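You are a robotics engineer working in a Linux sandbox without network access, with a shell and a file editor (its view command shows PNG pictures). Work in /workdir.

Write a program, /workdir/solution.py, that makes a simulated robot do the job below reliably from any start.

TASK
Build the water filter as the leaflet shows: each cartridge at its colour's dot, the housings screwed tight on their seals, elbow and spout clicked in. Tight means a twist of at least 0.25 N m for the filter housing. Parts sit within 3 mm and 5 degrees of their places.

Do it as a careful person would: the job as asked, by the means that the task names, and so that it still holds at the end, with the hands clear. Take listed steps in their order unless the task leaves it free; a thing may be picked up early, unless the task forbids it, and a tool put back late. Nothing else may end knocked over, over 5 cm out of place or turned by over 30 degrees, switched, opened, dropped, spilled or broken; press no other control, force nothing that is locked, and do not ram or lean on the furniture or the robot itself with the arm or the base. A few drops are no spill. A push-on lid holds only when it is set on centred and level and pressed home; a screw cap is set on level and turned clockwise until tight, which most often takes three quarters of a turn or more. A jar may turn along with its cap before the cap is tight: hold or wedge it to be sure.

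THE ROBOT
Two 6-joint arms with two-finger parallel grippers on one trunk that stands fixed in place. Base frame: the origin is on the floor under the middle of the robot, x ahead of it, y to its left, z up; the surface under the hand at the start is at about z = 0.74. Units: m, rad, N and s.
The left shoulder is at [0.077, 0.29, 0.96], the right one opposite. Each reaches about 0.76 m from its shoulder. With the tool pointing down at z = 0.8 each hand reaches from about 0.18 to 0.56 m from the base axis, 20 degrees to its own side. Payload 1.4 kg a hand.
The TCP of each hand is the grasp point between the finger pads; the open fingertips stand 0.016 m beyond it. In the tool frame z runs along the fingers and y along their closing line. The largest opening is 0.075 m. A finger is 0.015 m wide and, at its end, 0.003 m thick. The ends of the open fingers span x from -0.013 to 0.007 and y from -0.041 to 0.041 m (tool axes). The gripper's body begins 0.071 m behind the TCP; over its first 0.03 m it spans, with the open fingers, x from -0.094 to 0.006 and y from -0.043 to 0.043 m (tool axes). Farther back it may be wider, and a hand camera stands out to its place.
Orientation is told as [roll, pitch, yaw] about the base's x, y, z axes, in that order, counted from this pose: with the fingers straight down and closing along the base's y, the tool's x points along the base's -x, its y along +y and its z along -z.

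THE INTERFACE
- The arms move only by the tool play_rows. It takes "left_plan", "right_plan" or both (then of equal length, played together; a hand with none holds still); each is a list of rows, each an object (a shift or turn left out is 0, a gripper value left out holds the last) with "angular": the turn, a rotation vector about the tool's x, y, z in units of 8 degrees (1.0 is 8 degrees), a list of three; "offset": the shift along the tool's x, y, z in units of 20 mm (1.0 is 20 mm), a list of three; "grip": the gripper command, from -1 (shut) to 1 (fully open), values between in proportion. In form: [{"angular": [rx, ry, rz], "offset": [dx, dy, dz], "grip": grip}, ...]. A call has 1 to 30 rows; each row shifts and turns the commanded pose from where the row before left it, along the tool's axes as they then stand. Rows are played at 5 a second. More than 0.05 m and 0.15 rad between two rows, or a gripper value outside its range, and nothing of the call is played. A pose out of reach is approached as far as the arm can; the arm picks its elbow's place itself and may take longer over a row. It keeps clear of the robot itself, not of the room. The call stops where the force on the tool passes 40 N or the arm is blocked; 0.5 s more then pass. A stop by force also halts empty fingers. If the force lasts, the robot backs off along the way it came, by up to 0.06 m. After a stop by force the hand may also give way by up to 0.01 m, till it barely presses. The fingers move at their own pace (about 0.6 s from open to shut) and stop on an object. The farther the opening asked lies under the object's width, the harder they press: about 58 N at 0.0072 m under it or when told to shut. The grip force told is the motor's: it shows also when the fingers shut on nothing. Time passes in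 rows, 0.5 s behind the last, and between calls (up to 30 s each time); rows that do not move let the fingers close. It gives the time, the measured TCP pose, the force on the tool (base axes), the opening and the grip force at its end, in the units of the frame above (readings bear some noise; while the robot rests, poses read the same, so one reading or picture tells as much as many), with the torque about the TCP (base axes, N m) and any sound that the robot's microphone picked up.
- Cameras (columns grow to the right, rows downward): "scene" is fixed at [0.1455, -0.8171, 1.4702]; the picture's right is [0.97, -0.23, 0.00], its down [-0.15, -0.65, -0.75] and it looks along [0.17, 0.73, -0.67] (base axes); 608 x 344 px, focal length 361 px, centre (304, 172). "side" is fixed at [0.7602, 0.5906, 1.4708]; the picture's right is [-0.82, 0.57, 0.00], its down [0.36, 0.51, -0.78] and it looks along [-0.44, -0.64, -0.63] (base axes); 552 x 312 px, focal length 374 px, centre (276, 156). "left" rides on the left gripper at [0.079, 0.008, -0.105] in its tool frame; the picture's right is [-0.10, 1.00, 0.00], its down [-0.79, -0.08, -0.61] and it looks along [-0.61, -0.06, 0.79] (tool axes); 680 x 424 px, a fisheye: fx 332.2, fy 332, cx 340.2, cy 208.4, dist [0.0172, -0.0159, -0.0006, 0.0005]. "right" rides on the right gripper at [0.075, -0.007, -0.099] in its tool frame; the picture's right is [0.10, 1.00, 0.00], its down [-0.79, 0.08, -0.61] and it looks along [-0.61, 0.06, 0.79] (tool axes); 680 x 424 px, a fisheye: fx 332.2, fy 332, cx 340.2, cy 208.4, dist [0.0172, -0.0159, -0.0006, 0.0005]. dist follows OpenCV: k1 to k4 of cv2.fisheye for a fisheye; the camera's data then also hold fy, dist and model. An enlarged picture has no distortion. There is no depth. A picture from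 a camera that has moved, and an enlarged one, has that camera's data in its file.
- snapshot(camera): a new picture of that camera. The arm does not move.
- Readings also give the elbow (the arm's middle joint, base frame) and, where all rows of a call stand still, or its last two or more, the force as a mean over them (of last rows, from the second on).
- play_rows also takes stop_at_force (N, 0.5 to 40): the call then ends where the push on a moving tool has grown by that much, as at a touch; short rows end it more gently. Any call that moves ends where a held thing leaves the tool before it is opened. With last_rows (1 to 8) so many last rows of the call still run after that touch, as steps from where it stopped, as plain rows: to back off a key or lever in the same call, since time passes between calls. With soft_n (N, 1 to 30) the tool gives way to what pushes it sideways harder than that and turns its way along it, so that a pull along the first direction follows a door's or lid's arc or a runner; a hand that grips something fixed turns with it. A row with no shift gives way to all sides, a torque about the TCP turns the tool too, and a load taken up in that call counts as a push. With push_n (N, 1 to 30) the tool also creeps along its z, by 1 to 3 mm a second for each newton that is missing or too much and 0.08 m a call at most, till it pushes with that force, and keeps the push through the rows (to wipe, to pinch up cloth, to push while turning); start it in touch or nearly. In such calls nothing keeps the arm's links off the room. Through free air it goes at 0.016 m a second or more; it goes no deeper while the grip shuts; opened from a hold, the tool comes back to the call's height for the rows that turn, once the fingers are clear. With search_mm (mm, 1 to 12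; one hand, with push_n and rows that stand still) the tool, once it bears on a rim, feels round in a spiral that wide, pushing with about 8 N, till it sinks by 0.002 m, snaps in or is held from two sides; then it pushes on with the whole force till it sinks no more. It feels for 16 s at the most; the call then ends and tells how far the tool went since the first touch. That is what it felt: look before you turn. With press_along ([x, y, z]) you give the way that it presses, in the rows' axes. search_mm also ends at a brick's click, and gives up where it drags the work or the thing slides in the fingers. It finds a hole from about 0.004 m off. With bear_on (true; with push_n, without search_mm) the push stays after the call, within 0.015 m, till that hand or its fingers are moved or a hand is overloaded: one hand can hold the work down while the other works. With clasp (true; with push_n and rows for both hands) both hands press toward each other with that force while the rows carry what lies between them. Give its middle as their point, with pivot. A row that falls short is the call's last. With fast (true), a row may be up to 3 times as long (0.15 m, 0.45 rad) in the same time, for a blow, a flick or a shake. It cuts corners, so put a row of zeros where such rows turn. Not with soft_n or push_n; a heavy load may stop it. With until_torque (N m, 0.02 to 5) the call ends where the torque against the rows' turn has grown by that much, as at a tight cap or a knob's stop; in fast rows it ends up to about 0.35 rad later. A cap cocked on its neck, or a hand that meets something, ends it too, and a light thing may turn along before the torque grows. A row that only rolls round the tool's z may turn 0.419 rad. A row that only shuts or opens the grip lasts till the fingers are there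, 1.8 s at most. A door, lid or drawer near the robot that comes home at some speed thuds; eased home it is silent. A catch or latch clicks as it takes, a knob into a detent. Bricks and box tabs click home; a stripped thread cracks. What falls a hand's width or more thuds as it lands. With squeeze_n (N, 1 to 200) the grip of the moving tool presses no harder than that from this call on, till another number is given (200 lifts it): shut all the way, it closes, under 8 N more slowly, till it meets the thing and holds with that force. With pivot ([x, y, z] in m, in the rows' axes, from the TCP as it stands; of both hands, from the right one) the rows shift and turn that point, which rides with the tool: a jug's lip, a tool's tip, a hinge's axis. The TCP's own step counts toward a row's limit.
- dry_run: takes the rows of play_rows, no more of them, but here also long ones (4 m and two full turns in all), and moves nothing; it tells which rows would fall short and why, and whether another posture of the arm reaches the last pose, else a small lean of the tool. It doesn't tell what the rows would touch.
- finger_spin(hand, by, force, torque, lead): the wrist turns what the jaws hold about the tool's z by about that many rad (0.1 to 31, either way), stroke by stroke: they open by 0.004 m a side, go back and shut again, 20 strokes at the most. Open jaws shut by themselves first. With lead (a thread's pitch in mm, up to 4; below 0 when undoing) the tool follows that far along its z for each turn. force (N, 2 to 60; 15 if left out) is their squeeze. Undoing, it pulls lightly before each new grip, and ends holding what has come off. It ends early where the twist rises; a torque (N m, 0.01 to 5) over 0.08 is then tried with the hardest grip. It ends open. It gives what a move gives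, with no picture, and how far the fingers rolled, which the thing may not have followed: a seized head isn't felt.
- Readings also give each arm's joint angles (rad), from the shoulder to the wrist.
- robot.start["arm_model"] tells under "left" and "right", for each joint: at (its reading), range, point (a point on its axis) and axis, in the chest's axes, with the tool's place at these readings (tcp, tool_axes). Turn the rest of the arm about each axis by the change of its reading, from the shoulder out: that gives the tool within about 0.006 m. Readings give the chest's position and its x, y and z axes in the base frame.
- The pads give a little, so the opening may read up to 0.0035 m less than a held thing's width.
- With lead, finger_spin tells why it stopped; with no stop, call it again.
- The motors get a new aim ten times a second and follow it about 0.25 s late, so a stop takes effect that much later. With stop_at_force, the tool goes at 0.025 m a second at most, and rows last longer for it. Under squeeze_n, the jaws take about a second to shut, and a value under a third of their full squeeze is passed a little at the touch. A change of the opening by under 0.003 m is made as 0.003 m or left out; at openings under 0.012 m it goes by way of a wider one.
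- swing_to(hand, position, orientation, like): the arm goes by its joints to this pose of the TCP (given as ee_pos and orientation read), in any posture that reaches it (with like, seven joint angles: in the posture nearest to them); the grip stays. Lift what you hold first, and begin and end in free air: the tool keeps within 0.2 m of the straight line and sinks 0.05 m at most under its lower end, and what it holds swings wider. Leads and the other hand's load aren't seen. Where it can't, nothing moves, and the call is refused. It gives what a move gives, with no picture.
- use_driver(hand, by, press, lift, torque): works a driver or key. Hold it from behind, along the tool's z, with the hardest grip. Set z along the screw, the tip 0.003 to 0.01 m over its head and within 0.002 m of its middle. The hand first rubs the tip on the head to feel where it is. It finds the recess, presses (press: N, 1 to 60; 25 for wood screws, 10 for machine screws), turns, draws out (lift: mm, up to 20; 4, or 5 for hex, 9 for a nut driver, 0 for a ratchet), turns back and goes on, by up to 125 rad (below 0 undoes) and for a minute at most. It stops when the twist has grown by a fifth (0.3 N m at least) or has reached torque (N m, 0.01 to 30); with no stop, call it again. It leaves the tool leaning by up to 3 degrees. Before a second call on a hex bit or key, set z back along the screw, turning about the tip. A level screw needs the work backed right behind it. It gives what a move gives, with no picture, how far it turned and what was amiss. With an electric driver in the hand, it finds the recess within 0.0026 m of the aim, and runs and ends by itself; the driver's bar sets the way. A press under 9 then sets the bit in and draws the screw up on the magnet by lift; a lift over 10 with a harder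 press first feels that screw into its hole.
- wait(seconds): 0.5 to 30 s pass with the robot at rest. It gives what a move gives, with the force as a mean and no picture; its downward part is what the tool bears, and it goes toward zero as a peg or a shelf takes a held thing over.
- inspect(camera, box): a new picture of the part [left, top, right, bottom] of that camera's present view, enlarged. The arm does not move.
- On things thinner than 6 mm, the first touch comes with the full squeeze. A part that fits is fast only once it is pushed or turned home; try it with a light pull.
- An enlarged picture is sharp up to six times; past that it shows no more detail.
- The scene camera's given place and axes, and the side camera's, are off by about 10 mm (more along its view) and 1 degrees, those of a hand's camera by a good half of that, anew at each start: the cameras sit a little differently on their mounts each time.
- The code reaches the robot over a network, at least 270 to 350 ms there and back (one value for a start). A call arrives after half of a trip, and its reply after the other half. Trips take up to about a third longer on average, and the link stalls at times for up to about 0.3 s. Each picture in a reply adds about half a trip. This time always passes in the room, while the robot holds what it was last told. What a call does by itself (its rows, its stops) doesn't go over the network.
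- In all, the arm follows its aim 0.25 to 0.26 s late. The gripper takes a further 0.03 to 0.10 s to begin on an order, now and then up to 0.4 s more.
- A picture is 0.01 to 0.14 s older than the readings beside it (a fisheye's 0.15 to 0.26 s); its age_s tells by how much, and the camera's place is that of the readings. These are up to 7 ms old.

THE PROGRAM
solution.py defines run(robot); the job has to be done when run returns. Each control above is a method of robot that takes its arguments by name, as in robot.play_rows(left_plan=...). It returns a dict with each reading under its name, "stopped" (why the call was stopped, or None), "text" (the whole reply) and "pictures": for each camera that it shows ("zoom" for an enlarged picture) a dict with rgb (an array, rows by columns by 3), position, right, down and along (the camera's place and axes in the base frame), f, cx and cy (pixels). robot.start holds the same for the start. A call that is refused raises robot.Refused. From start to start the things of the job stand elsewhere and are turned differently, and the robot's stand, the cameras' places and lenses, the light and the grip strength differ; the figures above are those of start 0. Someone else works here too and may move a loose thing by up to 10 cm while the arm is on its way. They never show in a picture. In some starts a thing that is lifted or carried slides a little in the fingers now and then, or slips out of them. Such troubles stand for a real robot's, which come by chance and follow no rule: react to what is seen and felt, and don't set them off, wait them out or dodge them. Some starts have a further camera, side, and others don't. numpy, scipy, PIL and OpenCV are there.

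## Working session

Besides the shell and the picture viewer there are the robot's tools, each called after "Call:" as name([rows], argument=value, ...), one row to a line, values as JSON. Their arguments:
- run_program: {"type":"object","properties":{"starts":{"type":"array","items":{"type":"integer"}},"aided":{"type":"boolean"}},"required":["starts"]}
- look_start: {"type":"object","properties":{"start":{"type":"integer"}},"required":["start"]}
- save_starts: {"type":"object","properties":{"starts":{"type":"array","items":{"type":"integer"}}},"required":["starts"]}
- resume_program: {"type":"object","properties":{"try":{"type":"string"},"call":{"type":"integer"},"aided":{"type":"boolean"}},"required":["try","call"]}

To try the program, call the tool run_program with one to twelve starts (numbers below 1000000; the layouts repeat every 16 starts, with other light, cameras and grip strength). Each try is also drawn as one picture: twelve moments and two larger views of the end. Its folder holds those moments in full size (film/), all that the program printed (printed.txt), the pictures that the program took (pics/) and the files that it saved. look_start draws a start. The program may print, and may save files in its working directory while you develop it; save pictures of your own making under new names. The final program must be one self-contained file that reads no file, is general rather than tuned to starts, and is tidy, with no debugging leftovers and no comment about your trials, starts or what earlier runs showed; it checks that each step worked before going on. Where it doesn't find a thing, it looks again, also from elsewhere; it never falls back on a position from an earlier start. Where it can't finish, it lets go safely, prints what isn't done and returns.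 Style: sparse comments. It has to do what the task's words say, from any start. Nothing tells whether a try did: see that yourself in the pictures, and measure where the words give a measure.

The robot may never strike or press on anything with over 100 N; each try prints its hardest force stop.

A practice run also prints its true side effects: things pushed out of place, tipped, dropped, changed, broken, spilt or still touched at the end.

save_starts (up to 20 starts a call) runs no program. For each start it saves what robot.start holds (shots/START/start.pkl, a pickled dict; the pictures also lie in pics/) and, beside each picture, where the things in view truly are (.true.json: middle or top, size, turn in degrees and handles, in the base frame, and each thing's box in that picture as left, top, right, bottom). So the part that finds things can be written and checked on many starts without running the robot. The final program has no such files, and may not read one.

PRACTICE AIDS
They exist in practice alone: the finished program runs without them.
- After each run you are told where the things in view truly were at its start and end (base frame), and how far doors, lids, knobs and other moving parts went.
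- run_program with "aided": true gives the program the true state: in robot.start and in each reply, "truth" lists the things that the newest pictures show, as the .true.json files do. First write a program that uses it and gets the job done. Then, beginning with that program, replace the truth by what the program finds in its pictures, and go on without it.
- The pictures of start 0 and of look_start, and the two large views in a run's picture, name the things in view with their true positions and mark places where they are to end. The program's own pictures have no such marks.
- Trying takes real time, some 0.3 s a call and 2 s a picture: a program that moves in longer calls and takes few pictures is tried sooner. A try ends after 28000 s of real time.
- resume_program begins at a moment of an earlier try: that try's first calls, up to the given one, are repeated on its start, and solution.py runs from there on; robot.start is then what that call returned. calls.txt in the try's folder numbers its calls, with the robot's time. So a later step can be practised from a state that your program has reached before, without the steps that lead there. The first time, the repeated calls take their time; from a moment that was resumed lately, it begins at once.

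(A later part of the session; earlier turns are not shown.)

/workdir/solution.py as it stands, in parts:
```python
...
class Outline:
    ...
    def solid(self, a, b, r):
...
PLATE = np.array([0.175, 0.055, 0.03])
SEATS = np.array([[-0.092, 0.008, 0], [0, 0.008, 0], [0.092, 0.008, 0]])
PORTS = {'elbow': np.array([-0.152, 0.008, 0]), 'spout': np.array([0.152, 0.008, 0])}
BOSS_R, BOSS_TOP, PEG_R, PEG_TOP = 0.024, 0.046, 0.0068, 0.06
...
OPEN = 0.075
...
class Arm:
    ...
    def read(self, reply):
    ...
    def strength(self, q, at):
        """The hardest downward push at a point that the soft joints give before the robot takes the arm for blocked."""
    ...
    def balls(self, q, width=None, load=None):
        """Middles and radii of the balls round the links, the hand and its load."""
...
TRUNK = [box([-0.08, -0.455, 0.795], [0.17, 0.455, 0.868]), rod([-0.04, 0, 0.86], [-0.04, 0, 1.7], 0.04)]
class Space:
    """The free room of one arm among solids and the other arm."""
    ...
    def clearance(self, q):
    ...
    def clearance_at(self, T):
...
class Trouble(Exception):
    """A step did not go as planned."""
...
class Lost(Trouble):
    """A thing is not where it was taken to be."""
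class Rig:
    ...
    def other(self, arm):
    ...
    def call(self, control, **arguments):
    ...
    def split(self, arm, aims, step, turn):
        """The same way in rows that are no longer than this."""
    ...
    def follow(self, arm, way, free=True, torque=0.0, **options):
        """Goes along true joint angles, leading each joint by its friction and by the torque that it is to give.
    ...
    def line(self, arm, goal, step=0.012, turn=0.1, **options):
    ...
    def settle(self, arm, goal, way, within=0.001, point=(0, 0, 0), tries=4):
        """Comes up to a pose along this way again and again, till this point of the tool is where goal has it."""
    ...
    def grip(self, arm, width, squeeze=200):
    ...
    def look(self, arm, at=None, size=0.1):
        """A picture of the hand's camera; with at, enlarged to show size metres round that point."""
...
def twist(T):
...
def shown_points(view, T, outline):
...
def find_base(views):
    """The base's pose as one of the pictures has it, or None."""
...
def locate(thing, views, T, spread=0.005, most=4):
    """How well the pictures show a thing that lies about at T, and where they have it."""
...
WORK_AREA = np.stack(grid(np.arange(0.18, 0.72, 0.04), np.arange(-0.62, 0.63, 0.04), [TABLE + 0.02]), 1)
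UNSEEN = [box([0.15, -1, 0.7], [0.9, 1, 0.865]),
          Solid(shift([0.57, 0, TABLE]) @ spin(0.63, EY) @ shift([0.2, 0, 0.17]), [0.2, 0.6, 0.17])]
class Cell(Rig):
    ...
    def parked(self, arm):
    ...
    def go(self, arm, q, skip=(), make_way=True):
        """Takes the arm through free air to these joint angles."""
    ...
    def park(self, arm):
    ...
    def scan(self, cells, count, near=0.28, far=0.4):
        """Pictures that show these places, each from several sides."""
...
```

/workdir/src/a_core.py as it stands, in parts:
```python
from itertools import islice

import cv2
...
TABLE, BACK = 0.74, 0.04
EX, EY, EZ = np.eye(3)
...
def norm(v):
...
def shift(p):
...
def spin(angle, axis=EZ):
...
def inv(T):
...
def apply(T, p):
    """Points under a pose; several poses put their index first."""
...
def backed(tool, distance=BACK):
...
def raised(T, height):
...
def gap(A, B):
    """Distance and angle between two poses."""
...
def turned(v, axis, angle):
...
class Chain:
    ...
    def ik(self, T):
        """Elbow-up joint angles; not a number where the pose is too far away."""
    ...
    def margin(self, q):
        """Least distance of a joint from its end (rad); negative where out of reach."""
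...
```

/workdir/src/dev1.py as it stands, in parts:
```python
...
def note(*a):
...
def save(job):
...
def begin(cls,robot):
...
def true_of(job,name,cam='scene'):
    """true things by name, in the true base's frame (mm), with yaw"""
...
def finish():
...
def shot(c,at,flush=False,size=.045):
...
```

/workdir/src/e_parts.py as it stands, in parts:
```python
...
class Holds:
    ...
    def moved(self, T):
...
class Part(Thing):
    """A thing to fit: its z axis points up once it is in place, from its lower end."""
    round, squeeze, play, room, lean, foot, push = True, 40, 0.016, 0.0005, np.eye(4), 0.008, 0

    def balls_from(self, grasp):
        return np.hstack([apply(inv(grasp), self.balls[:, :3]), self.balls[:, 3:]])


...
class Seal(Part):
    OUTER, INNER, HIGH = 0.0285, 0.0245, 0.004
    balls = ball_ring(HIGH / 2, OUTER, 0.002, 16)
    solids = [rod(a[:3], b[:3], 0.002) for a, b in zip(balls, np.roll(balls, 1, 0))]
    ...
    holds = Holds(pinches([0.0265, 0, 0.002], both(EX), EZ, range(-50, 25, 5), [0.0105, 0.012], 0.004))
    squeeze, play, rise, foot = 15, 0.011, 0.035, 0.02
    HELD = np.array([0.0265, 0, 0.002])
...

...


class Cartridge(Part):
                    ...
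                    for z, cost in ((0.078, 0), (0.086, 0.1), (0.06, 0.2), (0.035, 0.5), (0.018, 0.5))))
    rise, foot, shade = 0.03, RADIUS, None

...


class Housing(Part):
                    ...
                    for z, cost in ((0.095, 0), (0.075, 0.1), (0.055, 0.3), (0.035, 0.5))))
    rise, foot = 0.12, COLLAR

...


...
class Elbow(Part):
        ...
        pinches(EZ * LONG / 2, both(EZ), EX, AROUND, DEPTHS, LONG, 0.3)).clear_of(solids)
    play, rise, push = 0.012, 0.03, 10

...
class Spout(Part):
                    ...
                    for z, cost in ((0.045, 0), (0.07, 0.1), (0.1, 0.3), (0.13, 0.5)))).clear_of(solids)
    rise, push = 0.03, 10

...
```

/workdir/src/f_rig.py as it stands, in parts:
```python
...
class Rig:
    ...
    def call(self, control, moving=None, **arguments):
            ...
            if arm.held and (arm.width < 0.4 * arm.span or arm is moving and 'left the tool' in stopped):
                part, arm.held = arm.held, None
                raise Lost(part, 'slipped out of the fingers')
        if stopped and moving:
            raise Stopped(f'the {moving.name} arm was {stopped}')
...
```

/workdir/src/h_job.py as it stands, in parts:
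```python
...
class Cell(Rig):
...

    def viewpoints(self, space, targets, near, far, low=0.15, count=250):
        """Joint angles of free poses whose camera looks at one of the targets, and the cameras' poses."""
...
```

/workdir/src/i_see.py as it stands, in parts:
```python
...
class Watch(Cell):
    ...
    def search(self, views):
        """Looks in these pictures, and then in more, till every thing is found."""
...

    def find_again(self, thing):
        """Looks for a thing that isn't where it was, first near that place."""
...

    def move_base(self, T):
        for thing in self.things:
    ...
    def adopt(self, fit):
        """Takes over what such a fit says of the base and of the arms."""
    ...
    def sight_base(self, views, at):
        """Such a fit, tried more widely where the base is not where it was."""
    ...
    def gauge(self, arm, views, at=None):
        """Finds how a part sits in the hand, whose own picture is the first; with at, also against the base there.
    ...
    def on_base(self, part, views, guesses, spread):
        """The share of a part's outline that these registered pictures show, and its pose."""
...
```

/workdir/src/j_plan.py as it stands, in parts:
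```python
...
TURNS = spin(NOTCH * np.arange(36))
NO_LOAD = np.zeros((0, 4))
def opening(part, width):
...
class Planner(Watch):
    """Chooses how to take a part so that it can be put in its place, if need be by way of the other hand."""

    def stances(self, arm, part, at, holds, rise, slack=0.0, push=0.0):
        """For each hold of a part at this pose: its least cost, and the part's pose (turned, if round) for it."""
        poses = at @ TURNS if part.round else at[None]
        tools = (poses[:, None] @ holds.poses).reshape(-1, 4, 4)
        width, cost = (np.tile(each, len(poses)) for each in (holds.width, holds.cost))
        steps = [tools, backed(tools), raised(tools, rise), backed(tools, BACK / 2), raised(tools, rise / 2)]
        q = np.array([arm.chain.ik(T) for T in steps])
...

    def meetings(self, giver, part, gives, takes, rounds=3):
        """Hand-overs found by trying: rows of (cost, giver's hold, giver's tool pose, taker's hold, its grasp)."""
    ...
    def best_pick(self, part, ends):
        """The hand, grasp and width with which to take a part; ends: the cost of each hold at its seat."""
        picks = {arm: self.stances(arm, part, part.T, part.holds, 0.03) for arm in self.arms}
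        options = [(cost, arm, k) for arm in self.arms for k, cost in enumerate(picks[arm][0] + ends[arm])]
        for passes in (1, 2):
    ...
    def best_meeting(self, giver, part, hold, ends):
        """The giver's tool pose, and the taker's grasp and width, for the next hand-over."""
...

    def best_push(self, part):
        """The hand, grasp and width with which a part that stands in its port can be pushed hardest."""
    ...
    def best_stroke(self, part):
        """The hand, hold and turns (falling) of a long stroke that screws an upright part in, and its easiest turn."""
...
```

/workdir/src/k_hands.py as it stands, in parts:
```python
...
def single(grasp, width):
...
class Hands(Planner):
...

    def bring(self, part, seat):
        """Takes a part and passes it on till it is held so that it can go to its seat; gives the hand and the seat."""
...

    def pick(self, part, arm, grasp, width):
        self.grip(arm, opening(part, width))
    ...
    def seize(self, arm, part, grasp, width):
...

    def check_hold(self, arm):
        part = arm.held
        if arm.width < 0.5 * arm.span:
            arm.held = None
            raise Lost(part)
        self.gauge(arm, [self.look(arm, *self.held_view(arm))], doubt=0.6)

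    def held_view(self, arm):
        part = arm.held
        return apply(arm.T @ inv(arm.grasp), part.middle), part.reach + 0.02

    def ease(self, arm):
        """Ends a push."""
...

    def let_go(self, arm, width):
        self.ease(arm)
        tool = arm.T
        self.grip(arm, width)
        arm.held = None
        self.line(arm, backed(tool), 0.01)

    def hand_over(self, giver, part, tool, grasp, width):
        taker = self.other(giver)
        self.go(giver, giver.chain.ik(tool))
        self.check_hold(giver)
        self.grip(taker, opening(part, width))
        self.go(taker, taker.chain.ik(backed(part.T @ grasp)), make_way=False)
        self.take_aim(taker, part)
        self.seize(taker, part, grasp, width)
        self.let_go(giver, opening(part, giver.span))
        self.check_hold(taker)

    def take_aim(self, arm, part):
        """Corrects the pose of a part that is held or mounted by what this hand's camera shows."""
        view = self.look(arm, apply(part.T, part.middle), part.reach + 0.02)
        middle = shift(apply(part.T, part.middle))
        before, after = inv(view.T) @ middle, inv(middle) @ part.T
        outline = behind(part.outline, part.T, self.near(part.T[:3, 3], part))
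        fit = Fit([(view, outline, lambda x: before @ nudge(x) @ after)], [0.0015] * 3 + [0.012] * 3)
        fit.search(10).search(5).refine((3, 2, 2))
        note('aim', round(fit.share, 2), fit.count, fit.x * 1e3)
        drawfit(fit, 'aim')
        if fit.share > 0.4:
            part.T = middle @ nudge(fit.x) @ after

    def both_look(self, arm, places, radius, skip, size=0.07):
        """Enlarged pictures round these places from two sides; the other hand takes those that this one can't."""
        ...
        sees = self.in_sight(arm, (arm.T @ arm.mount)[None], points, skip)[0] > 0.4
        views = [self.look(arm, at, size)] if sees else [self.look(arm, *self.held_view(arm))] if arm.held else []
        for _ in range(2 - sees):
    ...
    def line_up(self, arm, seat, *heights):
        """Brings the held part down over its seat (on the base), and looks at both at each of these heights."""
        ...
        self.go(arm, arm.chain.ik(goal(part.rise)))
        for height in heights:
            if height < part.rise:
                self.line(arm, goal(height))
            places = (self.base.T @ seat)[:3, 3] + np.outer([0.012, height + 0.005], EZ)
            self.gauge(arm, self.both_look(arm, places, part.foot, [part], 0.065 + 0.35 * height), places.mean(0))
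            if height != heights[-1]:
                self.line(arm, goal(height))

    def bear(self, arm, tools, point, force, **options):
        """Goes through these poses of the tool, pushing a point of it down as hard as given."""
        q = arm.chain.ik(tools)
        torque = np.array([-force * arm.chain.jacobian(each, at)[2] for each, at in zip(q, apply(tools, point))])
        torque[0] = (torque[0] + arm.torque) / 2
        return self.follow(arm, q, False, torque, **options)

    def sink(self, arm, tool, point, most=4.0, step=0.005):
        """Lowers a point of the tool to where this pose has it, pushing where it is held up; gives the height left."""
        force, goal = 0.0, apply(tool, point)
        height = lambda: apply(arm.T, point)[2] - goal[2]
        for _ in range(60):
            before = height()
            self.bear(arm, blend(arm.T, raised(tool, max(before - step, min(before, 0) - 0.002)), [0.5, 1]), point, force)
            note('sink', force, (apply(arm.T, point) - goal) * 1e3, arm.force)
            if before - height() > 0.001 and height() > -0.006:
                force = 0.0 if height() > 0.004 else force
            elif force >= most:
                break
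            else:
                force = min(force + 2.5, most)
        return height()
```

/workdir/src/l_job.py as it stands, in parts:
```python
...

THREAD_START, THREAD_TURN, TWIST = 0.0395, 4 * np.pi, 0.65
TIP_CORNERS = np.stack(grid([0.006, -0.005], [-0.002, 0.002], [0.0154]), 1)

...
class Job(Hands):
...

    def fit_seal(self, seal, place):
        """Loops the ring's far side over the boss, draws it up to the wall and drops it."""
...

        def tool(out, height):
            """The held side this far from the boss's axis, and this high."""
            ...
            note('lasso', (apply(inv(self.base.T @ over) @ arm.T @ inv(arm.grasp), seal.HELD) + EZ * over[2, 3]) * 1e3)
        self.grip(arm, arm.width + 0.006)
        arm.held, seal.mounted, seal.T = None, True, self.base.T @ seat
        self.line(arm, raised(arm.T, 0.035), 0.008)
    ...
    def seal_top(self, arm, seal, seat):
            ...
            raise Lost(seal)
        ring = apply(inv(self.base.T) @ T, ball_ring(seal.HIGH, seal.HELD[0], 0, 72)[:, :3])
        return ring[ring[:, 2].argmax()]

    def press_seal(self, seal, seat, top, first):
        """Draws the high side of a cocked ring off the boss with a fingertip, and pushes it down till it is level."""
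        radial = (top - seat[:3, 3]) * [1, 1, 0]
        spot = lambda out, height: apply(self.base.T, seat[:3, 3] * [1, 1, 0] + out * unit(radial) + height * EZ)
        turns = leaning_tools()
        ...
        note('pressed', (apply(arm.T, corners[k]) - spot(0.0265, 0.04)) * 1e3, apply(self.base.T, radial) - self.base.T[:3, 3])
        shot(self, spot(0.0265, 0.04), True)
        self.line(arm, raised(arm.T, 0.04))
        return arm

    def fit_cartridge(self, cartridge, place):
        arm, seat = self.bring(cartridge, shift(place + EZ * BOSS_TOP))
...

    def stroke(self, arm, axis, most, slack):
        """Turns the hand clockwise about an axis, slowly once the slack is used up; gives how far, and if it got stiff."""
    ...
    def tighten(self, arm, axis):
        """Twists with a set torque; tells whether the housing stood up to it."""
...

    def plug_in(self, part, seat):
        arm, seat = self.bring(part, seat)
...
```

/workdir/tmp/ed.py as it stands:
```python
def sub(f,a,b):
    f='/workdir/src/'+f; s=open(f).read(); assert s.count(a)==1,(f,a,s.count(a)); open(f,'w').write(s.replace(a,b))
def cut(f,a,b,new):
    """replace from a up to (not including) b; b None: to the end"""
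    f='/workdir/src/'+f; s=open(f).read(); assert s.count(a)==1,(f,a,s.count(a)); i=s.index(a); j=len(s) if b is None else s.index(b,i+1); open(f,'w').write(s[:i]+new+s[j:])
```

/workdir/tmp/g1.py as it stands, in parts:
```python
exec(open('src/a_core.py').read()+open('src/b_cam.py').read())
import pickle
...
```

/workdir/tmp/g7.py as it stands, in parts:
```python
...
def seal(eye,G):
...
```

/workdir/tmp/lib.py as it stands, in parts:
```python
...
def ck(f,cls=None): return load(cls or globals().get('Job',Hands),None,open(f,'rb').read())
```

```bash
cd /workdir && cat src/g_cal.py src/g_map.py
```

```text
# ---------------------------------------------------------------- calibration

def flat_move(x):
    """A shift along the table and a turn about the upright."""
    return pose(rot(EZ * x[2]), (x[0], x[1], 0))


def root(info):
    values, vectors = np.linalg.eigh(info)
    return np.sqrt(np.maximum(values, 0))[:, None] * vectors.T


def twist(T):
    return np.concatenate([T[..., :3, 3], rotvec(T)], -1)


def fit_mount(arm, views):
    """Where the camera sits on the hand, from the outline of the open fingers."""
    tool = inv(arm.mount)
    for view in views:
        view.blocked[:] = 9
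    terms = [(v, lambda eye, v=v: finger_outline(eye, v.width), lambda x: nudge(x) @ tool) for v in views]
    fits = []
    for depth in (0.0, -0.007, 0.007):
        fit = Fit(terms, [0.006] * 3 + [0.006] * 3, [0, 0, depth, 0, 0, 0])
        fit.coarse(40, together=True)
        fits.append(fit.refine((10, 8, 6, 4, 3, 2)))
    best = max(fits, key=lambda fit: fit.share)
    arm.mount = inv(nudge(best.x) @ tool)
    arm.fingers = arm.mount.copy(), best.info / len(views) + np.diag(best.spread ** -2)
    for view in views:
        block_gripper(view, inv(arm.mount), view.width)
    return best.share


def camera_pose(view):
    arm = view.arm
    return arm.chain.fk(view.reading + arm.error(view.reading, view.sense)) @ arm.mount


def sight_base(view, base, doubt=1.0):
    """The base's pose in one camera's frame, with the fit that tells how sure it is."""
    X = inv(camera_pose(view)) @ base
    fit = Fit([(view, base_outline, lambda x: nudge(x) @ X)], np.array([0.008] * 3 + [0.05] * 3) * doubt)
    if doubt > 0.3:
        fit.coarse(40 * doubt, 3)
    fit.refine((10, 8, 6, 4, 3, 2, 2) if doubt > 0.3 else (5, 4, 3, 2, 2))
    return nudge(fit.x) @ X, fit


def calibrate(arms, sightings, base):
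    """Joint errors, camera mounts and the base's pose that best explain (view, base in camera, info)."""
    per_arm = np.r_[[0.012] * 3, 0.035, 0.035, 0.045, 1e-6, 0.0007, 0.0007, [0.003] * 3,
                    0.0015, 0.0015, 0.002, 0.004, 0.004, 1e-6, [0.01] * 6, [0.0008] * 6]
    spread = np.r_[per_arm, per_arm, 0.05, 0.05, 0.3]
    floor = np.diag([0.0004] * 3 + [0.002] * 3) ** 2
    sets = []
    for arm in arms:
        own = [s for s in sightings if s[0].arm is arm]
        q = np.array([s[0].reading for s in own]).reshape(-1, 6)
        weights = [root(np.linalg.inv(np.linalg.inv(s[2] + 100 * np.eye(6)) + floor)) for s in own]
        sense, found = np.array([s[0].sense for s in own]), np.array([s[1] for s in own])
        sets.append((q, arm.weight_torque(q) if own else q, sense, found, np.array(weights)))

    def misses(x):
        prior, seen = [(x / spread)[-3:]], [np.zeros((0, 6))]
        for arm, e, (q, torque, sense, found, weights) in zip(arms, x[:-3].reshape(2, -1), sets):
            prior += [e[:18] / per_arm[:18], root(arm.fingers[1]) @ e[18:24], e[24:] / per_arm[24:]]
            if len(q):
                true = q + e[:6] + (FLEX + e[6:12]) * torque - (BACKLASH + e[24:]) * sense
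                tool = arm.footing(e[12:18]) @ arm.motors.fk(true)
                X = nudge(e[18:24]) @ inv(tool @ arm.fingers[0]) @ base @ flat_move(x[-3:])
                seen.append((weights @ twist(X @ inv(found))[..., None])[..., 0])
        return np.concatenate(prior), np.vstack(seen)

    x = np.zeros(len(spread))
    for scale in (1e5, 1e3, 100, 30, 15, 15):
        prior, r = misses(x)
        flat = lambda prior, seen: np.r_[prior, (seen / np.sqrt(1 + dot(r, r) / scale)[:, None]).ravel()]
        J = np.stack([(flat(*misses(x + d)) - flat(prior, r)) * 1e3 for d in np.diag(spread * 1e-3)], 1)
        x = x - spread * np.linalg.solve(J.T @ J, J.T @ flat(prior, r))
    for arm, e in zip(arms, x[:-3].reshape(2, -1)):
        arm.offset, arm.flex, arm.backlash = e[:6], FLEX + e[6:12], np.maximum(BACKLASH + e[24:], 0)
        arm.mount = arm.fingers[0] @ inv(nudge(e[18:24]))
        arm.chain = Chain(arm.model, arm.footing(e[12:18]) @ arm.chest)
    return base @ flat_move(x[-3:])


# ---------------------------------------------------------------- finding things on the table

# Each colour: its tint against the table's, and the range in which that begins to count.
COLOURS = {'red': (RED, 0.2, 0.6), 'blue': (BLUE, 0.2, 0.6), 'wood': (WOOD, 0.05, 0.3),
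           'clear': (BLUE, -0.04, 0.12)}


class Chart:
    """Level maps of the work area, put together from several pictures."""
    STEP, LEVELS = 0.003, TABLE + np.array([0.002, 0.01, 0.028, 0.098, 0.114])
    X, Y = np.arange(0.09, 0.84, STEP), np.arange(-0.72, 0.72, STEP)

    def __init__(self, views):
        self.views, self.layers = views, {}
        for view in views:
            uv, weight = self.cells(view, TABLE)
            light = np.log(sample(view.soft, uv) + 8)[weight > 0.1]
            view.table = np.median(light, 0) if len(light) > 200 else np.log(np.median(view.soft, (0, 1)) + 8)

    def cells(self, view, z, every=6):
        x, y = self.X[::every], self.Y[::every]
        world = np.stack(np.broadcast_arrays(x[:, None], y, z), -1)
        p = apply(inv(view.T), world)
        depth = np.linalg.norm(p, axis=-1)
        uv = view.pixel(p)
        steep = (view.T[2, 3] - z) / depth
        return uv, view.clear(uv, depth) * np.minimum(1, 0.35 / depth) ** 2 * np.clip(2 * steep - 0.6, 0, 1)

    def level(self, z):
        """The pictures' mean at this height: the direction of edges (as a doubled angle), and each colour."""
        if z not in self.layers:
            sums, total = np.zeros((len(self.X), len(self.Y), 2 + len(COLOURS)), np.float32), 0.15
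            for view in self.views:
                uv, weight = self.cells(view, z, 1)
                shown, total = weight > 0, total + weight
                if shown.any():
                    a, b = (unit(np.gradient(uv, axis=k)[shown]) for k in (0, 1))
                    xx, xy, yy = sample(view.edges(), uv[shown]).T
                    form = lambda a, b: (xx * a[:, 0] * b[:, 0] + yy * a[:, 1] * b[:, 1]
                                         + xy * (a[:, 0] * b[:, 1] + a[:, 1] * b[:, 0]))
                    colour = np.log(sample(view.soft, uv[shown]) + 8) - view.table
                    maps = [form(a, a) - form(b, b), 2 * form(a, b)]
                    maps += [ramp(colour @ tint, low, high) for tint, low, high in COLOURS.values()]
                    sums[shown] += (np.array(maps) * weight[shown]).T
            self.layers[z] = dict(zip(['cos', 'sin', *COLOURS], cv2.split(sums / total[..., None].astype(np.float32))))
        return self.layers[z]

    def match(self, thing, T):
        """For each cell: how well the maps agree with the thing standing there as T has it at the origin."""
        rows = thing.outline(apply(inv(T), [0, 0, 3.0]))
        p, t = apply(T, rows[:, :3]), rows[:, 3:6] @ T[:3, :3].T
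        z = min(self.LEVELS, key=lambda level: abs(level - np.median(p[rows[:, 12] > 0, 2])))
        keep = (rows[:, 12] > 0) & (np.abs(p[:, 2] - z) < 0.022)
        n = int(thing.reach / self.STEP) + 8
        at, angle = tuple(np.round(p[keep, :2].T / self.STEP).astype(int) + n), 2 * np.arctan2(t[keep, 1], t[keep, 0])
        fit = lambda name, kernel: cv2.filter2D(self.level(z)[name], -1, kernel.astype(np.float32),
                                                borderType=cv2.BORDER_CONSTANT)
        cos, sin = np.zeros((2, 2 * n + 1, 2 * n + 1))
        np.add.at(cos, at, -np.cos(angle) / len(angle))
        np.add.at(sin, at, -np.sin(angle) / len(angle))
        score = fit('cos', cos) + fit('sin', sin)
        if not thing.colour:
            return score
        s = np.arange(-n, n + 1) * self.STEP
        cells = np.stack(np.broadcast_arrays(s[:, None], s, apply(T, thing.middle)[2]), -1)
        d = np.min([solid.moved(T).distance(cells) for solid in thing.coloured], 0)
        core, ring, side = d < 0.001, (d > 0.004) & (d < 0.018), cells[..., :2] @ unit(T[:2, 0])
        around = np.maximum(*[fit(thing.colour, half / half.sum()) for half in (ring & (side > 0), ring & (side < 0))])
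        return np.sqrt(np.maximum(fit(thing.colour, core / core.sum()) - around, 0) * np.maximum(score + 0.25, 0))

    def guesses(self, thing, free=None):
        """The likeliest poses of a thing, best first; the cells that are free may change on the way."""
        poses, best, index = [], [], []
        for rest, turn in thing.rests:
            poses.append(spin(np.linspace(-turn, turn, int(2 * turn * thing.reach / 0.006) + 1)) @ rest)
            scores = np.array([self.match(thing, T) for T in poses[-1]])
            best.append(scores.max(0))
            index.append(scores.argmax(0))
        best = np.array(best)
        while True:
            if free is not None:
                best *= free
            k, i, j = np.unravel_index(best.argmax(), best.shape)
            yield float(best[k, i, j]), shift([self.X[i], self.Y[j], 0]) @ poses[k][index[k][i, j]]
            best[k, np.hypot(self.X[:, None] - self.X[i], self.Y - self.Y[j]) < min(0.7 * thing.reach + 0.01, 0.06)] = 0


def shown_points(view, T, outline):
    X = inv(view.T) @ T
    return place_outline(view, X, outline(inv(X)[:3, 3]))[2].sum() * min(1, 0.3 / norm(X[:3, 3]))


def find_base(views):
    """The base's pose as one of the pictures has it, or None."""
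    best = 0.5, None
    guesses = islice(Chart(views).guesses(Base('base')), 4)
    for guess in [T @ spin(flip) for _, T in guesses for flip in (0, np.pi)]:
        for view in sorted(views, key=lambda v: -shown_points(v, guess, base_outline))[:3]:
            for yaw in (0, -0.08, 0.08):
                X, fit = sight_base(view, guess @ spin(yaw))
                if fit.count > 100 and fit.share > best[0]:
                    T = view.T @ X
                    best = fit.share, shift([*T[:2, 3], TABLE]) @ spin(np.arctan2(T[1, 0], T[0, 0]))
        if best[0] > 0.8:
            break
    return best[1]


def sight(thing, view, T, spread):
    """A fit of one picture that moves a lying thing along the table; the rest is the camera's error."""
    middle = shift(apply(T, thing.middle))
    before, after = inv(view.T) @ middle, inv(middle) @ T
    fit = Fit([(view, thing.outline, lambda x: before @ nudge(x) @ after)],
              [spread, spread, 0.0012, 0.006, 0.006, min(spread / thing.reach, 0.15)])
    reach = np.clip(2.5 * spread * 332 / norm(before[:3, 3]), 4, 16)
    return fit.search(reach).search(reach / 2).refine((2, 2))


def locate(thing, views, T, spread=0.005, most=4):
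    """How well the pictures show a thing that lies about at T, and where they have it."""
    shown = np.array([shown_points(view, T, thing.outline) for view in views])
    best = [views[k] for k in np.argsort(-shown)[:most] if shown[k] > max(0.4 * shown.max(), 8)]
    if not best:
        return 0.0, T
    for _ in range(3):
        fits = [sight(thing, view, T, spread) for view in best]
        x, share = np.array([fit.x for fit in fits]), np.array([fit.share for fit in fits])
        agree = np.ones(len(fits))
        for _ in range(3):
            weight = share ** 4 * agree + 1e-9
            mean = weight @ x / weight.sum()
            agree = 1 / (1 + (np.linalg.norm((x - mean) * [1, 1, 0, 0, 0, thing.reach], axis=1) / 0.006) ** 4)
        middle = shift(apply(T, thing.middle))
        T = middle @ flat_move(mean[[0, 1, 5]]) @ inv(middle) @ T
        if norm(mean * [1, 1, 0, 0, 0, thing.reach]) < 0.6 * spread:
            break
    return float(np.mean(share * agree)), T


def colour_at(views, points):
    """The middling colour of these points against the table's."""
    seen = [np.zeros((1, 3))]
    for view in views:
        p = apply(inv(view.T), points)
        uv, depth = view.pixel(p), np.linalg.norm(p, axis=1)
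        ok = view.clear(uv, depth) & (depth < 0.5)
        if ok.any():
            seen.append(np.log(sample(view.soft, uv[ok]) + 8) - view.table)
    return np.median(np.vstack(seen), 0)


def colour_names(colours):
    """Which of three colours is the green, the white and the black one."""
    green = int(np.argmax([c @ GREEN for c in colours]))
    white = max((k for k in range(3) if k != green), key=lambda k: colours[k].sum())
    return ['green' if k == green else 'white' if k == white else 'black' for k in range(3)]


def footprint(things, margin=0.0):
    """The cells of a chart that these things stand on."""
    cells = np.stack(np.broadcast_arrays(Chart.X[:, None], Chart.Y, TABLE + 0.004), -1)
    taken = np.zeros(cells.shape[:2], bool)
    for thing in things:
        for solid in thing.solids:
            solid = solid.moved(thing.T)
            cells[..., 2] = solid.T[2, 3]
            taken |= solid.distance(cells) < margin
    return taken


def behind(outline, T, things, grow=0.001):
    """The outline of a thing at T, less what these things hide."""
    rods = [solid.moved(inv(T) @ thing.T) for thing in things for solid in thing.solids if len(solid.half) == 2]

    def shape(eye):
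        rows = outline(eye)
        for solid in rods:
            a, b = apply(solid.T, [-EZ * solid.half[1], EZ * solid.half[1]])
            rows[hidden(rows[:, :3], eye, a, b, solid.half[0] + grow), 12] = 0
        return rows
    return shape
```

View /workdir/start0/pics/000_scene.png

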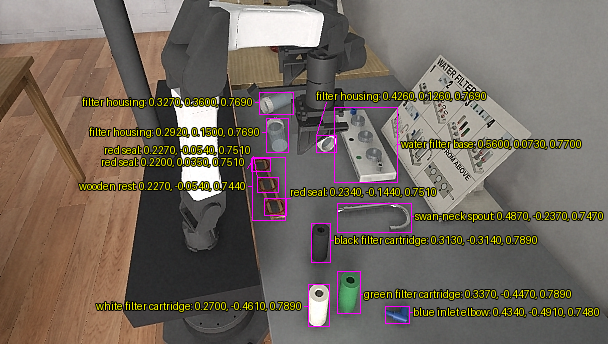

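```bash
cd /workdir && cp -r src tmp/src_bak2 && cat > tmp/e1.py <<'EOF'
exec(open('/workdir/tmp/ed.py').read())
sub('a_core.py',"from itertools import islice\n","from contextlib import suppress\nfrom itertools import islice, permutations\n")
sub('e_parts.py','''    """A thing to fit: its z axis points up once it is in place, from its lower end."""
    round, squeeze, play, room, lean, foot, push = True, 40, 0.016, 0.0005, np.eye(4), 0.008, 0
''','''    """A thing to fit: its z axis points up, from its lower end, once it is in its seat (a pose on the base).

    It comes down from rise above the seat and is let go at hover above it, with this lean.
    """
    round, squeeze, play, room, foot, push = True, 40, 0.016, 0.0005, 0.008, 0
    seat, rise, hover, lean, done = None, 0.03, 0.0, np.eye(4), False
''')
sub('e_parts.py',"squeeze, play, rise, foot = 15, 0.011, 0.035, 0.02","squeeze, play, rise, hover, foot = 15, 0.011, 0.035, 0.025, 0.02")
sub('e_parts.py',"    rise, foot, shade = 0.03, RADIUS, None","    foot, shade = RADIUS, None")
sub('e_parts.py',"    rise, foot = 0.12, COLLAR","    rise, hover, foot, wound = 0.12, 0.0055, COLLAR, 0.0")
sub('e_parts.py',"    play, rise, push = 0.012, 0.03, 10","    play, push, seat = 0.012, 10, shift(PORTS['elbow'] + EZ * PLATE[2]) @ spin(np.pi)")
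sub('e_parts.py',"    rise, push = 0.03, 10","    push, seat = 10, shift(PORTS['spout'] + EZ * PLATE[2])")

cut('i_see.py',"    def find_again(self, thing):","    def move_base(",'''    def look_over(self, lost):
        """Looks round where a thing was last known to be, and finds it and whatever else has moved there again."""
        last = apply(lost.T, lost.middle)
        distance = np.linalg.norm((WORK_AREA - last)[:, :2], axis=1)
        self.unseen = UNSEEN[:1]
        views = self.scan(WORK_AREA[distance < distance.min() + 0.2], 8)
        if lost is self.base:
            found = find_base(views)
            self.move_base(self.base.T if found is None else found)
        for thing in self.things[2:]:
            if thing.T is None or self.holder(thing) or thing.mounted and thing is not lost:
                continue
            if thing is lost or sum(shown_points(view, thing.T, thing.outline) > 20 for view in views) > 2:
                share, T = locate(thing, views, thing.T, 0.003)
                note('look over', thing.name, round(share, 2), twist(inv(thing.T) @ T) * 1e3)
                if share < thing.sure - 0.1:
                    thing.T, thing.mounted = None, False
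                elif not thing.mounted:
                    thing.T = T
        self.search(views)

''')

sub('j_plan.py','''    """Chooses how to take a part so that it can be put in its place, if need be by way of the other hand."""
''','''    """Chooses how to take a part so that it can be put in its place, if need be by way of the other hand.

    failures: how often the present step has gone wrong; that makes for other and narrower ways.
    """
    failures = 0
''')
sub('j_plan.py','''        poses = at @ TURNS if part.round else at[None]
''','''        poses, slack = at @ TURNS if part.round else at[None], max(slack, 0.0007 * (self.failures - 1))
''')
sub('j_plan.py','''        steps = [tools, backed(tools),''','''        cost = cost + 0.15 * self.failures * self.rng.random(len(cost))
        steps = [tools, backed(tools),''')
sub('j_plan.py','''    def meetings(self,''','''    def picks(self, part):
        return {arm: self.stances(arm, part, part.T, part.holds, 0.03) for arm in self.arms}

    def ends(self, part, seat):
        """For each hand, the cost of each hold in putting a part in this seat."""
        at, holds = self.base.T @ raised(seat, part.hover), part.holds.moved(part.lean)
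        return {arm: self.stances(arm, part, at, holds, part.rise, push=part.push)[0] for arm in self.arms}

    def choose(self, parts, seats):
        """Which of these like parts is to go to the first of the seats."""
        picks, ends = [self.picks(part) for part in parts], [self.ends(parts[0], seat) for seat in seats]
        least = lambda pick, end: min(min((pick[arm][0] + end[arm]).min(), pick[arm][0].min() + 3) for arm in self.arms)
        cost = np.minimum([[least(pick, end) for end in ends] for pick in picks], [99] + [6] * len(seats[1:]))
        note('choose', cost.round(1).tolist())
        orders = permutations(range(len(parts)), len(seats))
        return parts[min(orders, key=lambda order: cost[order, range(len(seats))].sum())[0]]

    def meetings(self,''')
sub('j_plan.py',"        picks = {arm: self.stances(arm, part, part.T, part.holds, 0.03) for arm in self.arms}\n        options","        picks = self.picks(part)\n        options")
sub('j_plan.py','''    def best_push(self''','''    def best_rest(self, arm):
        """A pose in which the held part can be let go on a free piece of the table, or just over it."""
        part, rng, n = arm.held, self.rng, 6000
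        spots = rng.uniform([0.25, -0.5, 0], [0.55, 0.5, 0], (n, 3))
        rests = np.array([rest for rest, _ in part.rests])[rng.integers(len(part.rests), size=n)]
        poses = shift(spots) @ spin(rng.uniform(0, 2 * np.pi, n)) @ rests @ spin(rng.uniform(0, 2 * np.pi, n) * part.round)
        places, solids = apply(poses, part.balls[:, :3]), TRUNK + self.solids()
        room = np.min([solid.distance(places).min(1) for solid in solids], 0)
        poses = poses[np.argsort(-np.minimum(room, 0.08))[:(room > 0.04).sum()]]
        space = self.space(arm, alone=True, width=opening(part, arm.span), load=NO_LOAD)
        for height in (0.001, 0.01, 0.03, 0.06):
            tools = raised(poses, height) @ arm.grasp
            free = np.min([space.clearance_at(T) for T in (tools, backed(tools), raised(tools, 0.04))], 0) > 0.001
            if free.any():
                return raised(poses[free.argmax()], height)
        raise Trouble(f'no place was found to set the {part.name} down')

    def best_push(self''')

cut('k_hands.py',"    def bring(self","    def pick(self",'''    def bring(self, part):
        """Takes a part and passes it on till it is held so that it can go to its seat.

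        Gives the hand, and the pose on the base at which the part is to be let go.
        """
        ends, at = self.ends(part, part.seat), self.base.T @ raised(part.seat, part.hover)
        if not self.holder(part):
            self.pick(part, *self.best_pick(part, ends))
        for _ in range(4):
            arm = self.holder(part)
            hold = single(arm.grasp, arm.span)
            cost, poses = self.stances(arm, part, at, hold.moved(part.lean), part.rise, slack=0.003)
            if np.isfinite(cost[0]):
                return arm, inv(self.base.T) @ poses[0]
            self.hand_over(arm, part, *self.best_meeting(arm, part, hold, ends))
        raise Trouble(f'no good hold of the {part.name} was reached')

''')
cut('k_hands.py',"    def check_hold(self","    def ease(self",'''    def check_hold(self, arm):
        self.gauge(arm, [self.look_at_held(arm)])

    def look_at_held(self, arm):
        """A picture by this hand of the part that it, or else the other hand, holds."""
        holder = arm if arm.held else self.other(arm)
        return self.look(arm, apply(holder.T @ inv(holder.grasp), holder.held.middle), holder.held.reach + 0.02)

''')
cut('k_hands.py',"    def let_go(self","    def take_aim(self",'''    def let_go(self, arm, width):
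        self.ease(arm)
        tool, arm.held = arm.T, None
        self.grip(arm, width)
        for distance in (BACK, BACK / 2):
            if arm.chain.margin(arm.chain.ik(backed(tool, distance))) > 0.02:
                return self.line(arm, backed(tool, distance), 0.01)

    def put_down(self, arm):
        part, T = arm.held, self.best_rest(arm)
        self.go(arm, arm.chain.ik(raised(T, 0.04) @ arm.grasp))
        self.line(arm, T @ arm.grasp, 0.005, free=False)
        part.T = T
        self.let_go(arm, opening(part, arm.span))

    def hand_over(self, giver, part, tool, grasp, width):
        taker = self.other(giver)
        note('hand over', part.name, giver.name)
        self.park(taker)
        self.go(giver, giver.chain.ik(tool))
        self.check_hold(giver)
        self.grip(taker, opening(part, width))
        self.go(taker, taker.chain.ik(backed(part.T @ grasp)), make_way=False)
        if self.gauge(giver, [self.look_at_held(giver), self.look_at_held(taker)]) < 0.3:
            raise Trouble(f'the {part.name} is not seen in the fingers')
        self.seize(taker, part, grasp, width)
        self.let_go(giver, opening(part, giver.span))
        self.check_hold(taker)

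''')
sub('k_hands.py',"Corrects the pose of a part that is held or mounted by","Corrects the pose of a mounted part by")
sub('k_hands.py',"[self.look(arm, *self.held_view(arm))] if arm.held","[self.look_at_held(arm)] if arm.held")
cut('k_hands.py',"        for height in heights:\n            if height <","    def bear(self",'''        for height in heights:
            for _ in range(3):
                self.line(arm, goal(height))
                places = (self.base.T @ seat)[:3, 3] + np.outer([0.012, height + 0.005], EZ)
                views = self.both_look(arm, places, part.foot, [part], 0.065 + 0.35 * height)
                if self.gauge(arm, views, places.mean(0)) < 0.3:
                    raise Trouble(f'the {part.name} is not seen in the fingers')
                distance, angle = gap(part.T, raised(self.base.T @ seat, height))
                if distance < 0.006 and angle < 0.06:
                    break
            if height != heights[-1]:
                self.line(arm, goal(height))

    def lower(self, arm, seat, height, force, left):
        """Lines the held part's lower end up at this height over its seat, and lets it sink till little is left."""
        tool, end = self.base.T @ seat @ arm.grasp, inv(arm.grasp)[:3, 3]
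        self.settle(arm, raised(tool, height), -EZ, 0.0009, end)
        height = self.sink(arm, tool, end, force)
        note('left', round(height * 1e3, 1))
        if height > left:
            raise Trouble(f'the {arm.held.name} did not go down on its seat')

    def measure(self, arm, part, guesses, spread):
        """How a mounted part truly stands to its seat, as pictures from two sides show it."""
        places = apply(self.base.T @ part.seat, [EZ * 0.008, part.middle])
        views = self.both_look(arm, places, part.foot, [part], part.reach + 0.035)
        self.adopt(self.sight_base(views, places.mean(0)))
        seat = self.base.T @ part.seat
        share, T = self.on_base(part, views, seat @ np.array(guesses), spread)
        if share < 0.35:
            raise Lost(part)
        return inv(seat) @ T

''')

cut('l_job.py',"THREAD_START,","TIP_CORNERS =","THREAD_TURN, TWIST, SCREWED_DOWN = 4 * np.pi, 0.65, 0.034\n")
cut('l_job.py',"    def fit_seal(self","        def tool(out",'''    def build(self):
        self.persist(self.survey)
        places = SEATS[[1, 0, 2]]
        self.fit_alike(self.seals, shift(places + EZ * PLATE[2]), self.fit_seal)
        for place, dot in zip(places, np.take(self.dots, [1, 0, 2])):
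            cartridge = next(each for each in self.cartridges if each.shade == dot)
            cartridge.seat = shift(place + EZ * BOSS_TOP)
            self.persist(self.fit_cartridge, cartridge)
        self.fit_alike(self.housings, shift(places + EZ * SCREWED_DOWN), self.fit_housing)
        for part in (self.elbow, self.spout):
            self.persist(self.plug_in, part)

    def fit_alike(self, parts, seats, step):
        for k, seat in enumerate(seats):
            part = self.choose([each for each in parts if not each.done], seats[k:])
            part.seat = seat
            self.persist(step, part)

    def persist(self, step, *parts):
        """Does a step, going on from where things stand each time that it goes wrong."""
        trouble = None
        for self.failures in range(7):
            try:
                if trouble:
                    self.recover(trouble)
                step(*parts)
                break
            except (Trouble, ValueError) as error:
                trouble = error
                note('TROUBLE', step.__name__, repr(error), '' if isinstance(error, Trouble) else traceback.format_exc())
        else:
            raise trouble
        self.failures = 0
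        for part in parts:
            part.done = True
            note('DONE', part.name, true_of(self, part.name.split()[0]))
        save(self)

    def recover(self, trouble):
        self.get_clear()
        for arm in self.arms:
            if arm.held and self.failures % 3 == 0:
                part = arm.held
                self.put_down(arm)
                trouble = Lost(part)
        if isinstance(trouble, Lost) and not self.holder(trouble.thing):
            self.call('wait', seconds=3)
            self.look_over(trouble.thing)
        elif self.unseen and self.base.T is not None:
            self.search(self.scan(WORK_AREA, 10))

    def get_clear(self):
        """Ends any push, and takes the hands out of narrow places."""
        for arm in self.arms:
            with suppress(Trouble):
                self.ease(arm)
                if arm.held:
                    part = arm.held
                    off = (inv(self.base.T @ raised(part.seat, part.hover)) @ arm.T @ inv(arm.grasp))[:3, 3]
                    if norm(off[:2]) < 0.03 and off[2] < part.rise:
                        self.line(arm, raised(arm.T, part.rise - off[2]), 0.008)
                elif Space(arm, self.solids()[len(self.unseen):]).clearance(arm.q)[0] < 0.01:
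                    self.let_go(arm, min(arm.width + 0.015, OPEN))

    def stand_back(self):
        self.get_clear()
        for arm in self.arms:
            with suppress(Trouble):
                if arm.held:
                    self.put_down(arm)
                self.go(arm, self.parked(arm))

    def fit_seal(self, seal):
        arm = self.nearest_arm(seal) if seal.mounted else self.loop_seal(seal)
        for _ in range(5):
            top = self.seal_top(arm, seal)
            if top[2] < seal.seat[2, 3] + seal.HIGH + 0.002:
                return
            arm = self.press_seal(seal, top, arm)
        raise Trouble('a seal does not lie flat')

    def nearest_arm(self, part):
        return min(self.arms, key=lambda arm: gap(arm.T, part.T)[0])

    def loop_seal(self, seal):
        """Loops the ring's far side over the boss, draws it up to the wall and drops it."""
        arm, over = self.bring(seal)
        self.line_up(arm, over @ seal.lean, 0.014)

''')
cut('l_job.py',"        self.grip(arm, arm.width + 0.006)\n","        ring = apply(",'''        arm.held, seal.mounted, seal.T = None, True, self.base.T @ seal.seat
        self.grip(arm, arm.width + 0.006)
        self.line(arm, raised(arm.T, 0.035), 0.008)
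        return arm

    def seal_top(self, arm, seal):
        """The highest point of a ring on its boss."""
        cocked = [shift(0.008 * EZ) @ spin(0.22, turned(EX, EZ, a)) for a in np.arange(5) * 0.4 * np.pi]
        T = seal.seat @ self.measure(arm, seal, [np.eye(4), *cocked], [0.0007, 0.0007, 0.003, 0.08, 0.08, 1e-6])
''')
sub('l_job.py',"ring = apply(inv(self.base.T) @ T,","ring = apply(T,")
sub('l_job.py',"def press_seal(self, seal, seat, top, first):","def press_seal(self, seal, top, first):")
sub('l_job.py',"        radial = (top - seat[:3, 3]) * [1, 1, 0]\n        spot = lambda out, height: apply(self.base.T, seat[:3, 3] * [1, 1, 0] +","        radial = (top - seal.seat[:3, 3]) * [1, 1, 0]\n        spot = lambda out, height: apply(self.base.T, seal.seat[:3, 3] * [1, 1, 0] +")
sub('l_job.py',"        shot(self, spot(0.0265, 0.04), True)\n","")
cut('l_job.py',"    def fit_cartridge(self","    def stroke(self",'''    def fit_cartridge(self, cartridge):
        arm = self.nearest_arm(cartridge) if cartridge.mounted else self.set_on(cartridge, [0.022], 0.018, 3)
        off = twist(self.measure(arm, cartridge, [np.eye(4), shift(0.014 * EZ)], [0.0015, 0.0015, 0.002, 0.015, 0.015, 1e-6]))
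        if off[2] > 0.004:
            raise Trouble(f'the {cartridge.name} is not down on its peg')

    def fit_housing(self, housing):
        if not housing.mounted:
            self.set_on(housing, [housing.rise, 0.016], 0.011, 5)
            housing.wound = 0.0
        arm = self.screw(housing)
        off = twist(self.measure(arm, housing, [np.eye(4), shift(housing.hover * EZ)], [0.0007, 0.0007, 0.002, 0.02, 0.02, 1e-6]))
        if off[2] > 0.0025:
            raise Trouble('a housing is not screwed down')
        housing.T = self.base.T @ housing.seat

    def set_on(self, part, looks, height, force):
        """Stands a part on its seat; looks: the heights at which it is lined up on the way down."""
        arm, seat = self.bring(part)
        self.line_up(arm, seat, *looks)
        self.lower(arm, seat, height, force, 0.0035)
        part.mounted, part.T = True, self.base.T @ seat
        self.let_go(arm, opening(part, arm.span))
        return arm

    def screw(self, housing):
        """Turns a housing clockwise, stroke by stroke, till it is tight."""
        arm, hold, turns, easiest = self.best_stroke(housing)
        note('stroke', arm.name, hold[:3, 2], np.degrees(turns[[0, -1]]), np.degrees(easiest))
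        self.grip(arm, OPEN)
        self.go(self.other(arm), self.parked(self.other(arm)))
        seat = housing.T
        self.go(arm, arm.chain.ik(backed(shift(seat[:3, 3]) @ spin(turns[0]) @ hold)))
        self.take_aim(arm, housing)
        axis, housing.T = shift(np.r_[apply(housing.T, 0.05 * EZ)[:2], seat[2, 3]]), seat
        self.line(arm, axis @ spin(turns[0]) @ hold)
        turn, stiff = turns[0], housing.wound > THREAD_TURN - 0.5
        for _ in range(40):
            self.grip(arm, 0, 45)
            if abs(arm.width - 2 * housing.RADIUS) > 0.004:
                self.let_go(arm, OPEN)
                raise Lost(housing)
            if stiff and self.tighten(arm, axis):
                self.let_go(arm, OPEN)
                return arm
            turned_by, stiff = self.stroke(arm, axis, turn - turns[-1], THREAD_TURN - housing.wound)
            housing.wound += turned_by
            note('turned', round(np.degrees(housing.wound)), stiff, arm.moment)
            self.ease(arm)
            self.grip(arm, OPEN)
            if housing.wound > 2 * THREAD_TURN:
                break
            reached, turn = turn - turned_by, easiest if stiff else turns[0]
            back = np.linspace(reached, turn, int(abs(turn - reached) / 0.12) + 2)
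            self.follow(arm, arm.chain.ik(axis @ spin(back) @ hold))
        raise Trouble('a housing does not get tight')

''')
cut('l_job.py',"    def plug_in(self",None,'''    def plug_in(self, part):
        if part.mounted:
            arm, grasp, width = self.best_push(part)
            self.grip(arm, opening(part, width))
            self.go(arm, arm.chain.ik(backed(part.T @ grasp)))
            self.take_aim(arm, part)
            self.seize(arm, part, grasp, width)
            self.grip(arm, 0)
        else:
            arm, seat = self.bring(part)
            self.grip(arm, 0)
            self.line_up(arm, seat, 0.026)
            self.heard = ''
            self.lower(arm, seat, 0.022, 2.5, 0.006)
        with suppress(Stopped):
            self.snap(arm, self.base.T @ part.seat)
        part.mounted, part.T = True, self.base.T @ part.seat
        self.let_go(arm, opening(part, arm.span))
        off = self.measure(arm, part, [np.eye(4)], [0.0003, 0.0003, 0.002, 0.02, 0.02, 0.1])
        part.T = self.base.T @ part.seat @ off
        if 'snap' not in self.heard:
            raise Trouble(f'the {part.name} did not snap in')

    def snap(self, arm, seat):
        """Pushes a held stem down its hole ever harder, and then rocks it, till it is heard to snap in."""
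        stem = apply(inv(arm.grasp), EZ * 0.01)
        most = min(arm.strength(arm.q, seat[:3, 3]), 34)
        note('strength', most)
        for force in [*np.arange(6, most, 2), most, most, most]:
            if 'snap' in self.heard:
                return
            place = shift(apply(arm.T, stem) - seat[:3, 3] - 0.011 * EZ) @ seat
            rocks = [spin(0.035 * side, axis) for side in (1, -1) for axis in (EX, EY)] * int(force == most)
            self.bear(arm, place @ np.array([np.eye(4), *rocks, np.eye(4)]) @ arm.grasp, stem, force)
            note('snap', round(force, 1), twist(inv(seat) @ arm.T @ inv(arm.grasp)) * 1e3, arm.force)
''')
EOF
python tmp/e1.py && cat > exp9.py <<'EOF'
def run(robot):
    c=begin(Job,robot)
    try:
        c.build()
    except Exception:
        note(traceback.format_exc()); print('EXC'); save(c)
    try: c.stand_back()
    except Exception: note(traceback.format_exc()); print('EXC2')
    finish()
EOF
sh mk.sh src/dev1.py exp9.py && python -m pyflakes solution.py 2>/dev/null | head; grep -n "held_view\|doubt=0.6\|find_again\|THREAD_START" src/*.py
```

```text
(no output)
```

```bash
cd /workdir && cat > tmp/e2.py <<'EOF'
exec(open('/workdir/tmp/ed.py').read())
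sub('f_rig.py','''                part, arm.held = arm.held, None
''','''                part, arm.held = arm.held, None
                part.T = shift(arm.T[:3, 3] * [1, 1, 0]) @ part.rests[0][0]
''')
sub('h_job.py','''    def viewpoints(self''','''    def park_both(self):
        for arm in self.arms:
            self.go(arm, self.parked(arm))

    def viewpoints(self''')
sub('i_see.py','''        self.unseen = UNSEEN[:1]
        views = self.scan(WORK_AREA[distance''','''        self.park_both()
        self.unseen = UNSEEN[:1]
        views = self.scan(WORK_AREA[distance''')
cut('l_job.py',"        for k, seat in enumerate(seats):","    def persist(",'''        for left in range(sum(not part.done for part in parts), 0, -1):
            part = self.choose([each for each in parts if not each.done], seats[-left:])
            part.seat = seats[-left]
            self.persist(step, part)

''')
sub('l_job.py','''        with suppress(Stopped):
            self.snap(arm, self.base.T @ part.seat)
        part.mounted, part.T = True, self.base.T @ part.seat
''','''        arm.held, part.mounted, part.T = None, True, self.base.T @ part.seat
        with suppress(Stopped, Short):
            self.snap(arm, part.T)
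''')
sub('l_job.py',"        part.mounted, part.T = True, self.base.T @ seat\n        self.let_go(arm, opening(part, arm.span))\n        return arm","        part.mounted, part.T = True, self.base.T @ seat\n        self.let_go(arm, opening(part, arm.span))\n        return arm")
EOF
python tmp/e2.py && cat > exp9.py <<'EOF'
def run(robot):
    c=begin(Job,robot)
    persist=c.persist
    c.persist=lambda step,*parts: None if (parts[0].done if parts else c.dots is not None) else persist(step,*parts)
    try:
        c.build()
    except Exception:
        note(traceback.format_exc()); print('EXC'); save(c)
    try: c.stand_back()
    except Exception: note(traceback.format_exc()); print('EXC2')
    finish()
EOF
sh mk.sh src/dev1.py exp9.py && cat > tmp/t1.py <<'EOF'
exec(open('tmp/lib.py').read())
import glob
f=sorted(glob.glob('runs/045_start21/ck*'))[0]; c=ck(f); print(f)
c.things=[t for t in c.things if t.name!='ghost']
t=time.time(); p=c.choose(c.seals,shift(SEATS[[1,0,2]]+EZ*.03)); print(time.time()-t)
t=time.time(); p=c.choose(c.housings,shift(SEATS[[1,0,2]]+EZ*.034)); print(time.time()-t)
for part in (c.cartridges[0],c.housings[0],c.seals[0],c.elbow,c.spout):
    if part.seat is None: part.seat=shift(SEATS[1]+EZ*.04)
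    arm,g,w=c.best_pick(part,c.ends(part,part.seat)); arm.held,arm.grasp,arm.span=part,g,w
    t=time.time(); T=c.best_rest(arm); print(part.name,T[:3,3],time.time()-t); arm.held=None
EOF
python tmp/t1.py
```

```text
runs/045_start21/ck0084.pkl
choose [[3.4, 3.4, 0.8], [3.4, 3.4, 0.8], [3.4, 3.4, 0.8]]
1.8814051151275635
choose [[0.2, 0.2, 0.1], [0.1, 0.1, 0.1], [0.1, 0.1, 0.1]]
2.566049337387085
green cartridge [0.4414 0.0438 0.741 ] 0.7502329349517822
housing [0.3771 0.45   0.7704] 0.8347516059875488
seal [0.2922 0.4094 0.75  ] 0.6802592277526855
elbow [ 0.243  -0.4647  0.749 ] 0.39287638664245605
spout [ 0.4614 -0.2886  0.7489] 1.0841221809387207
```

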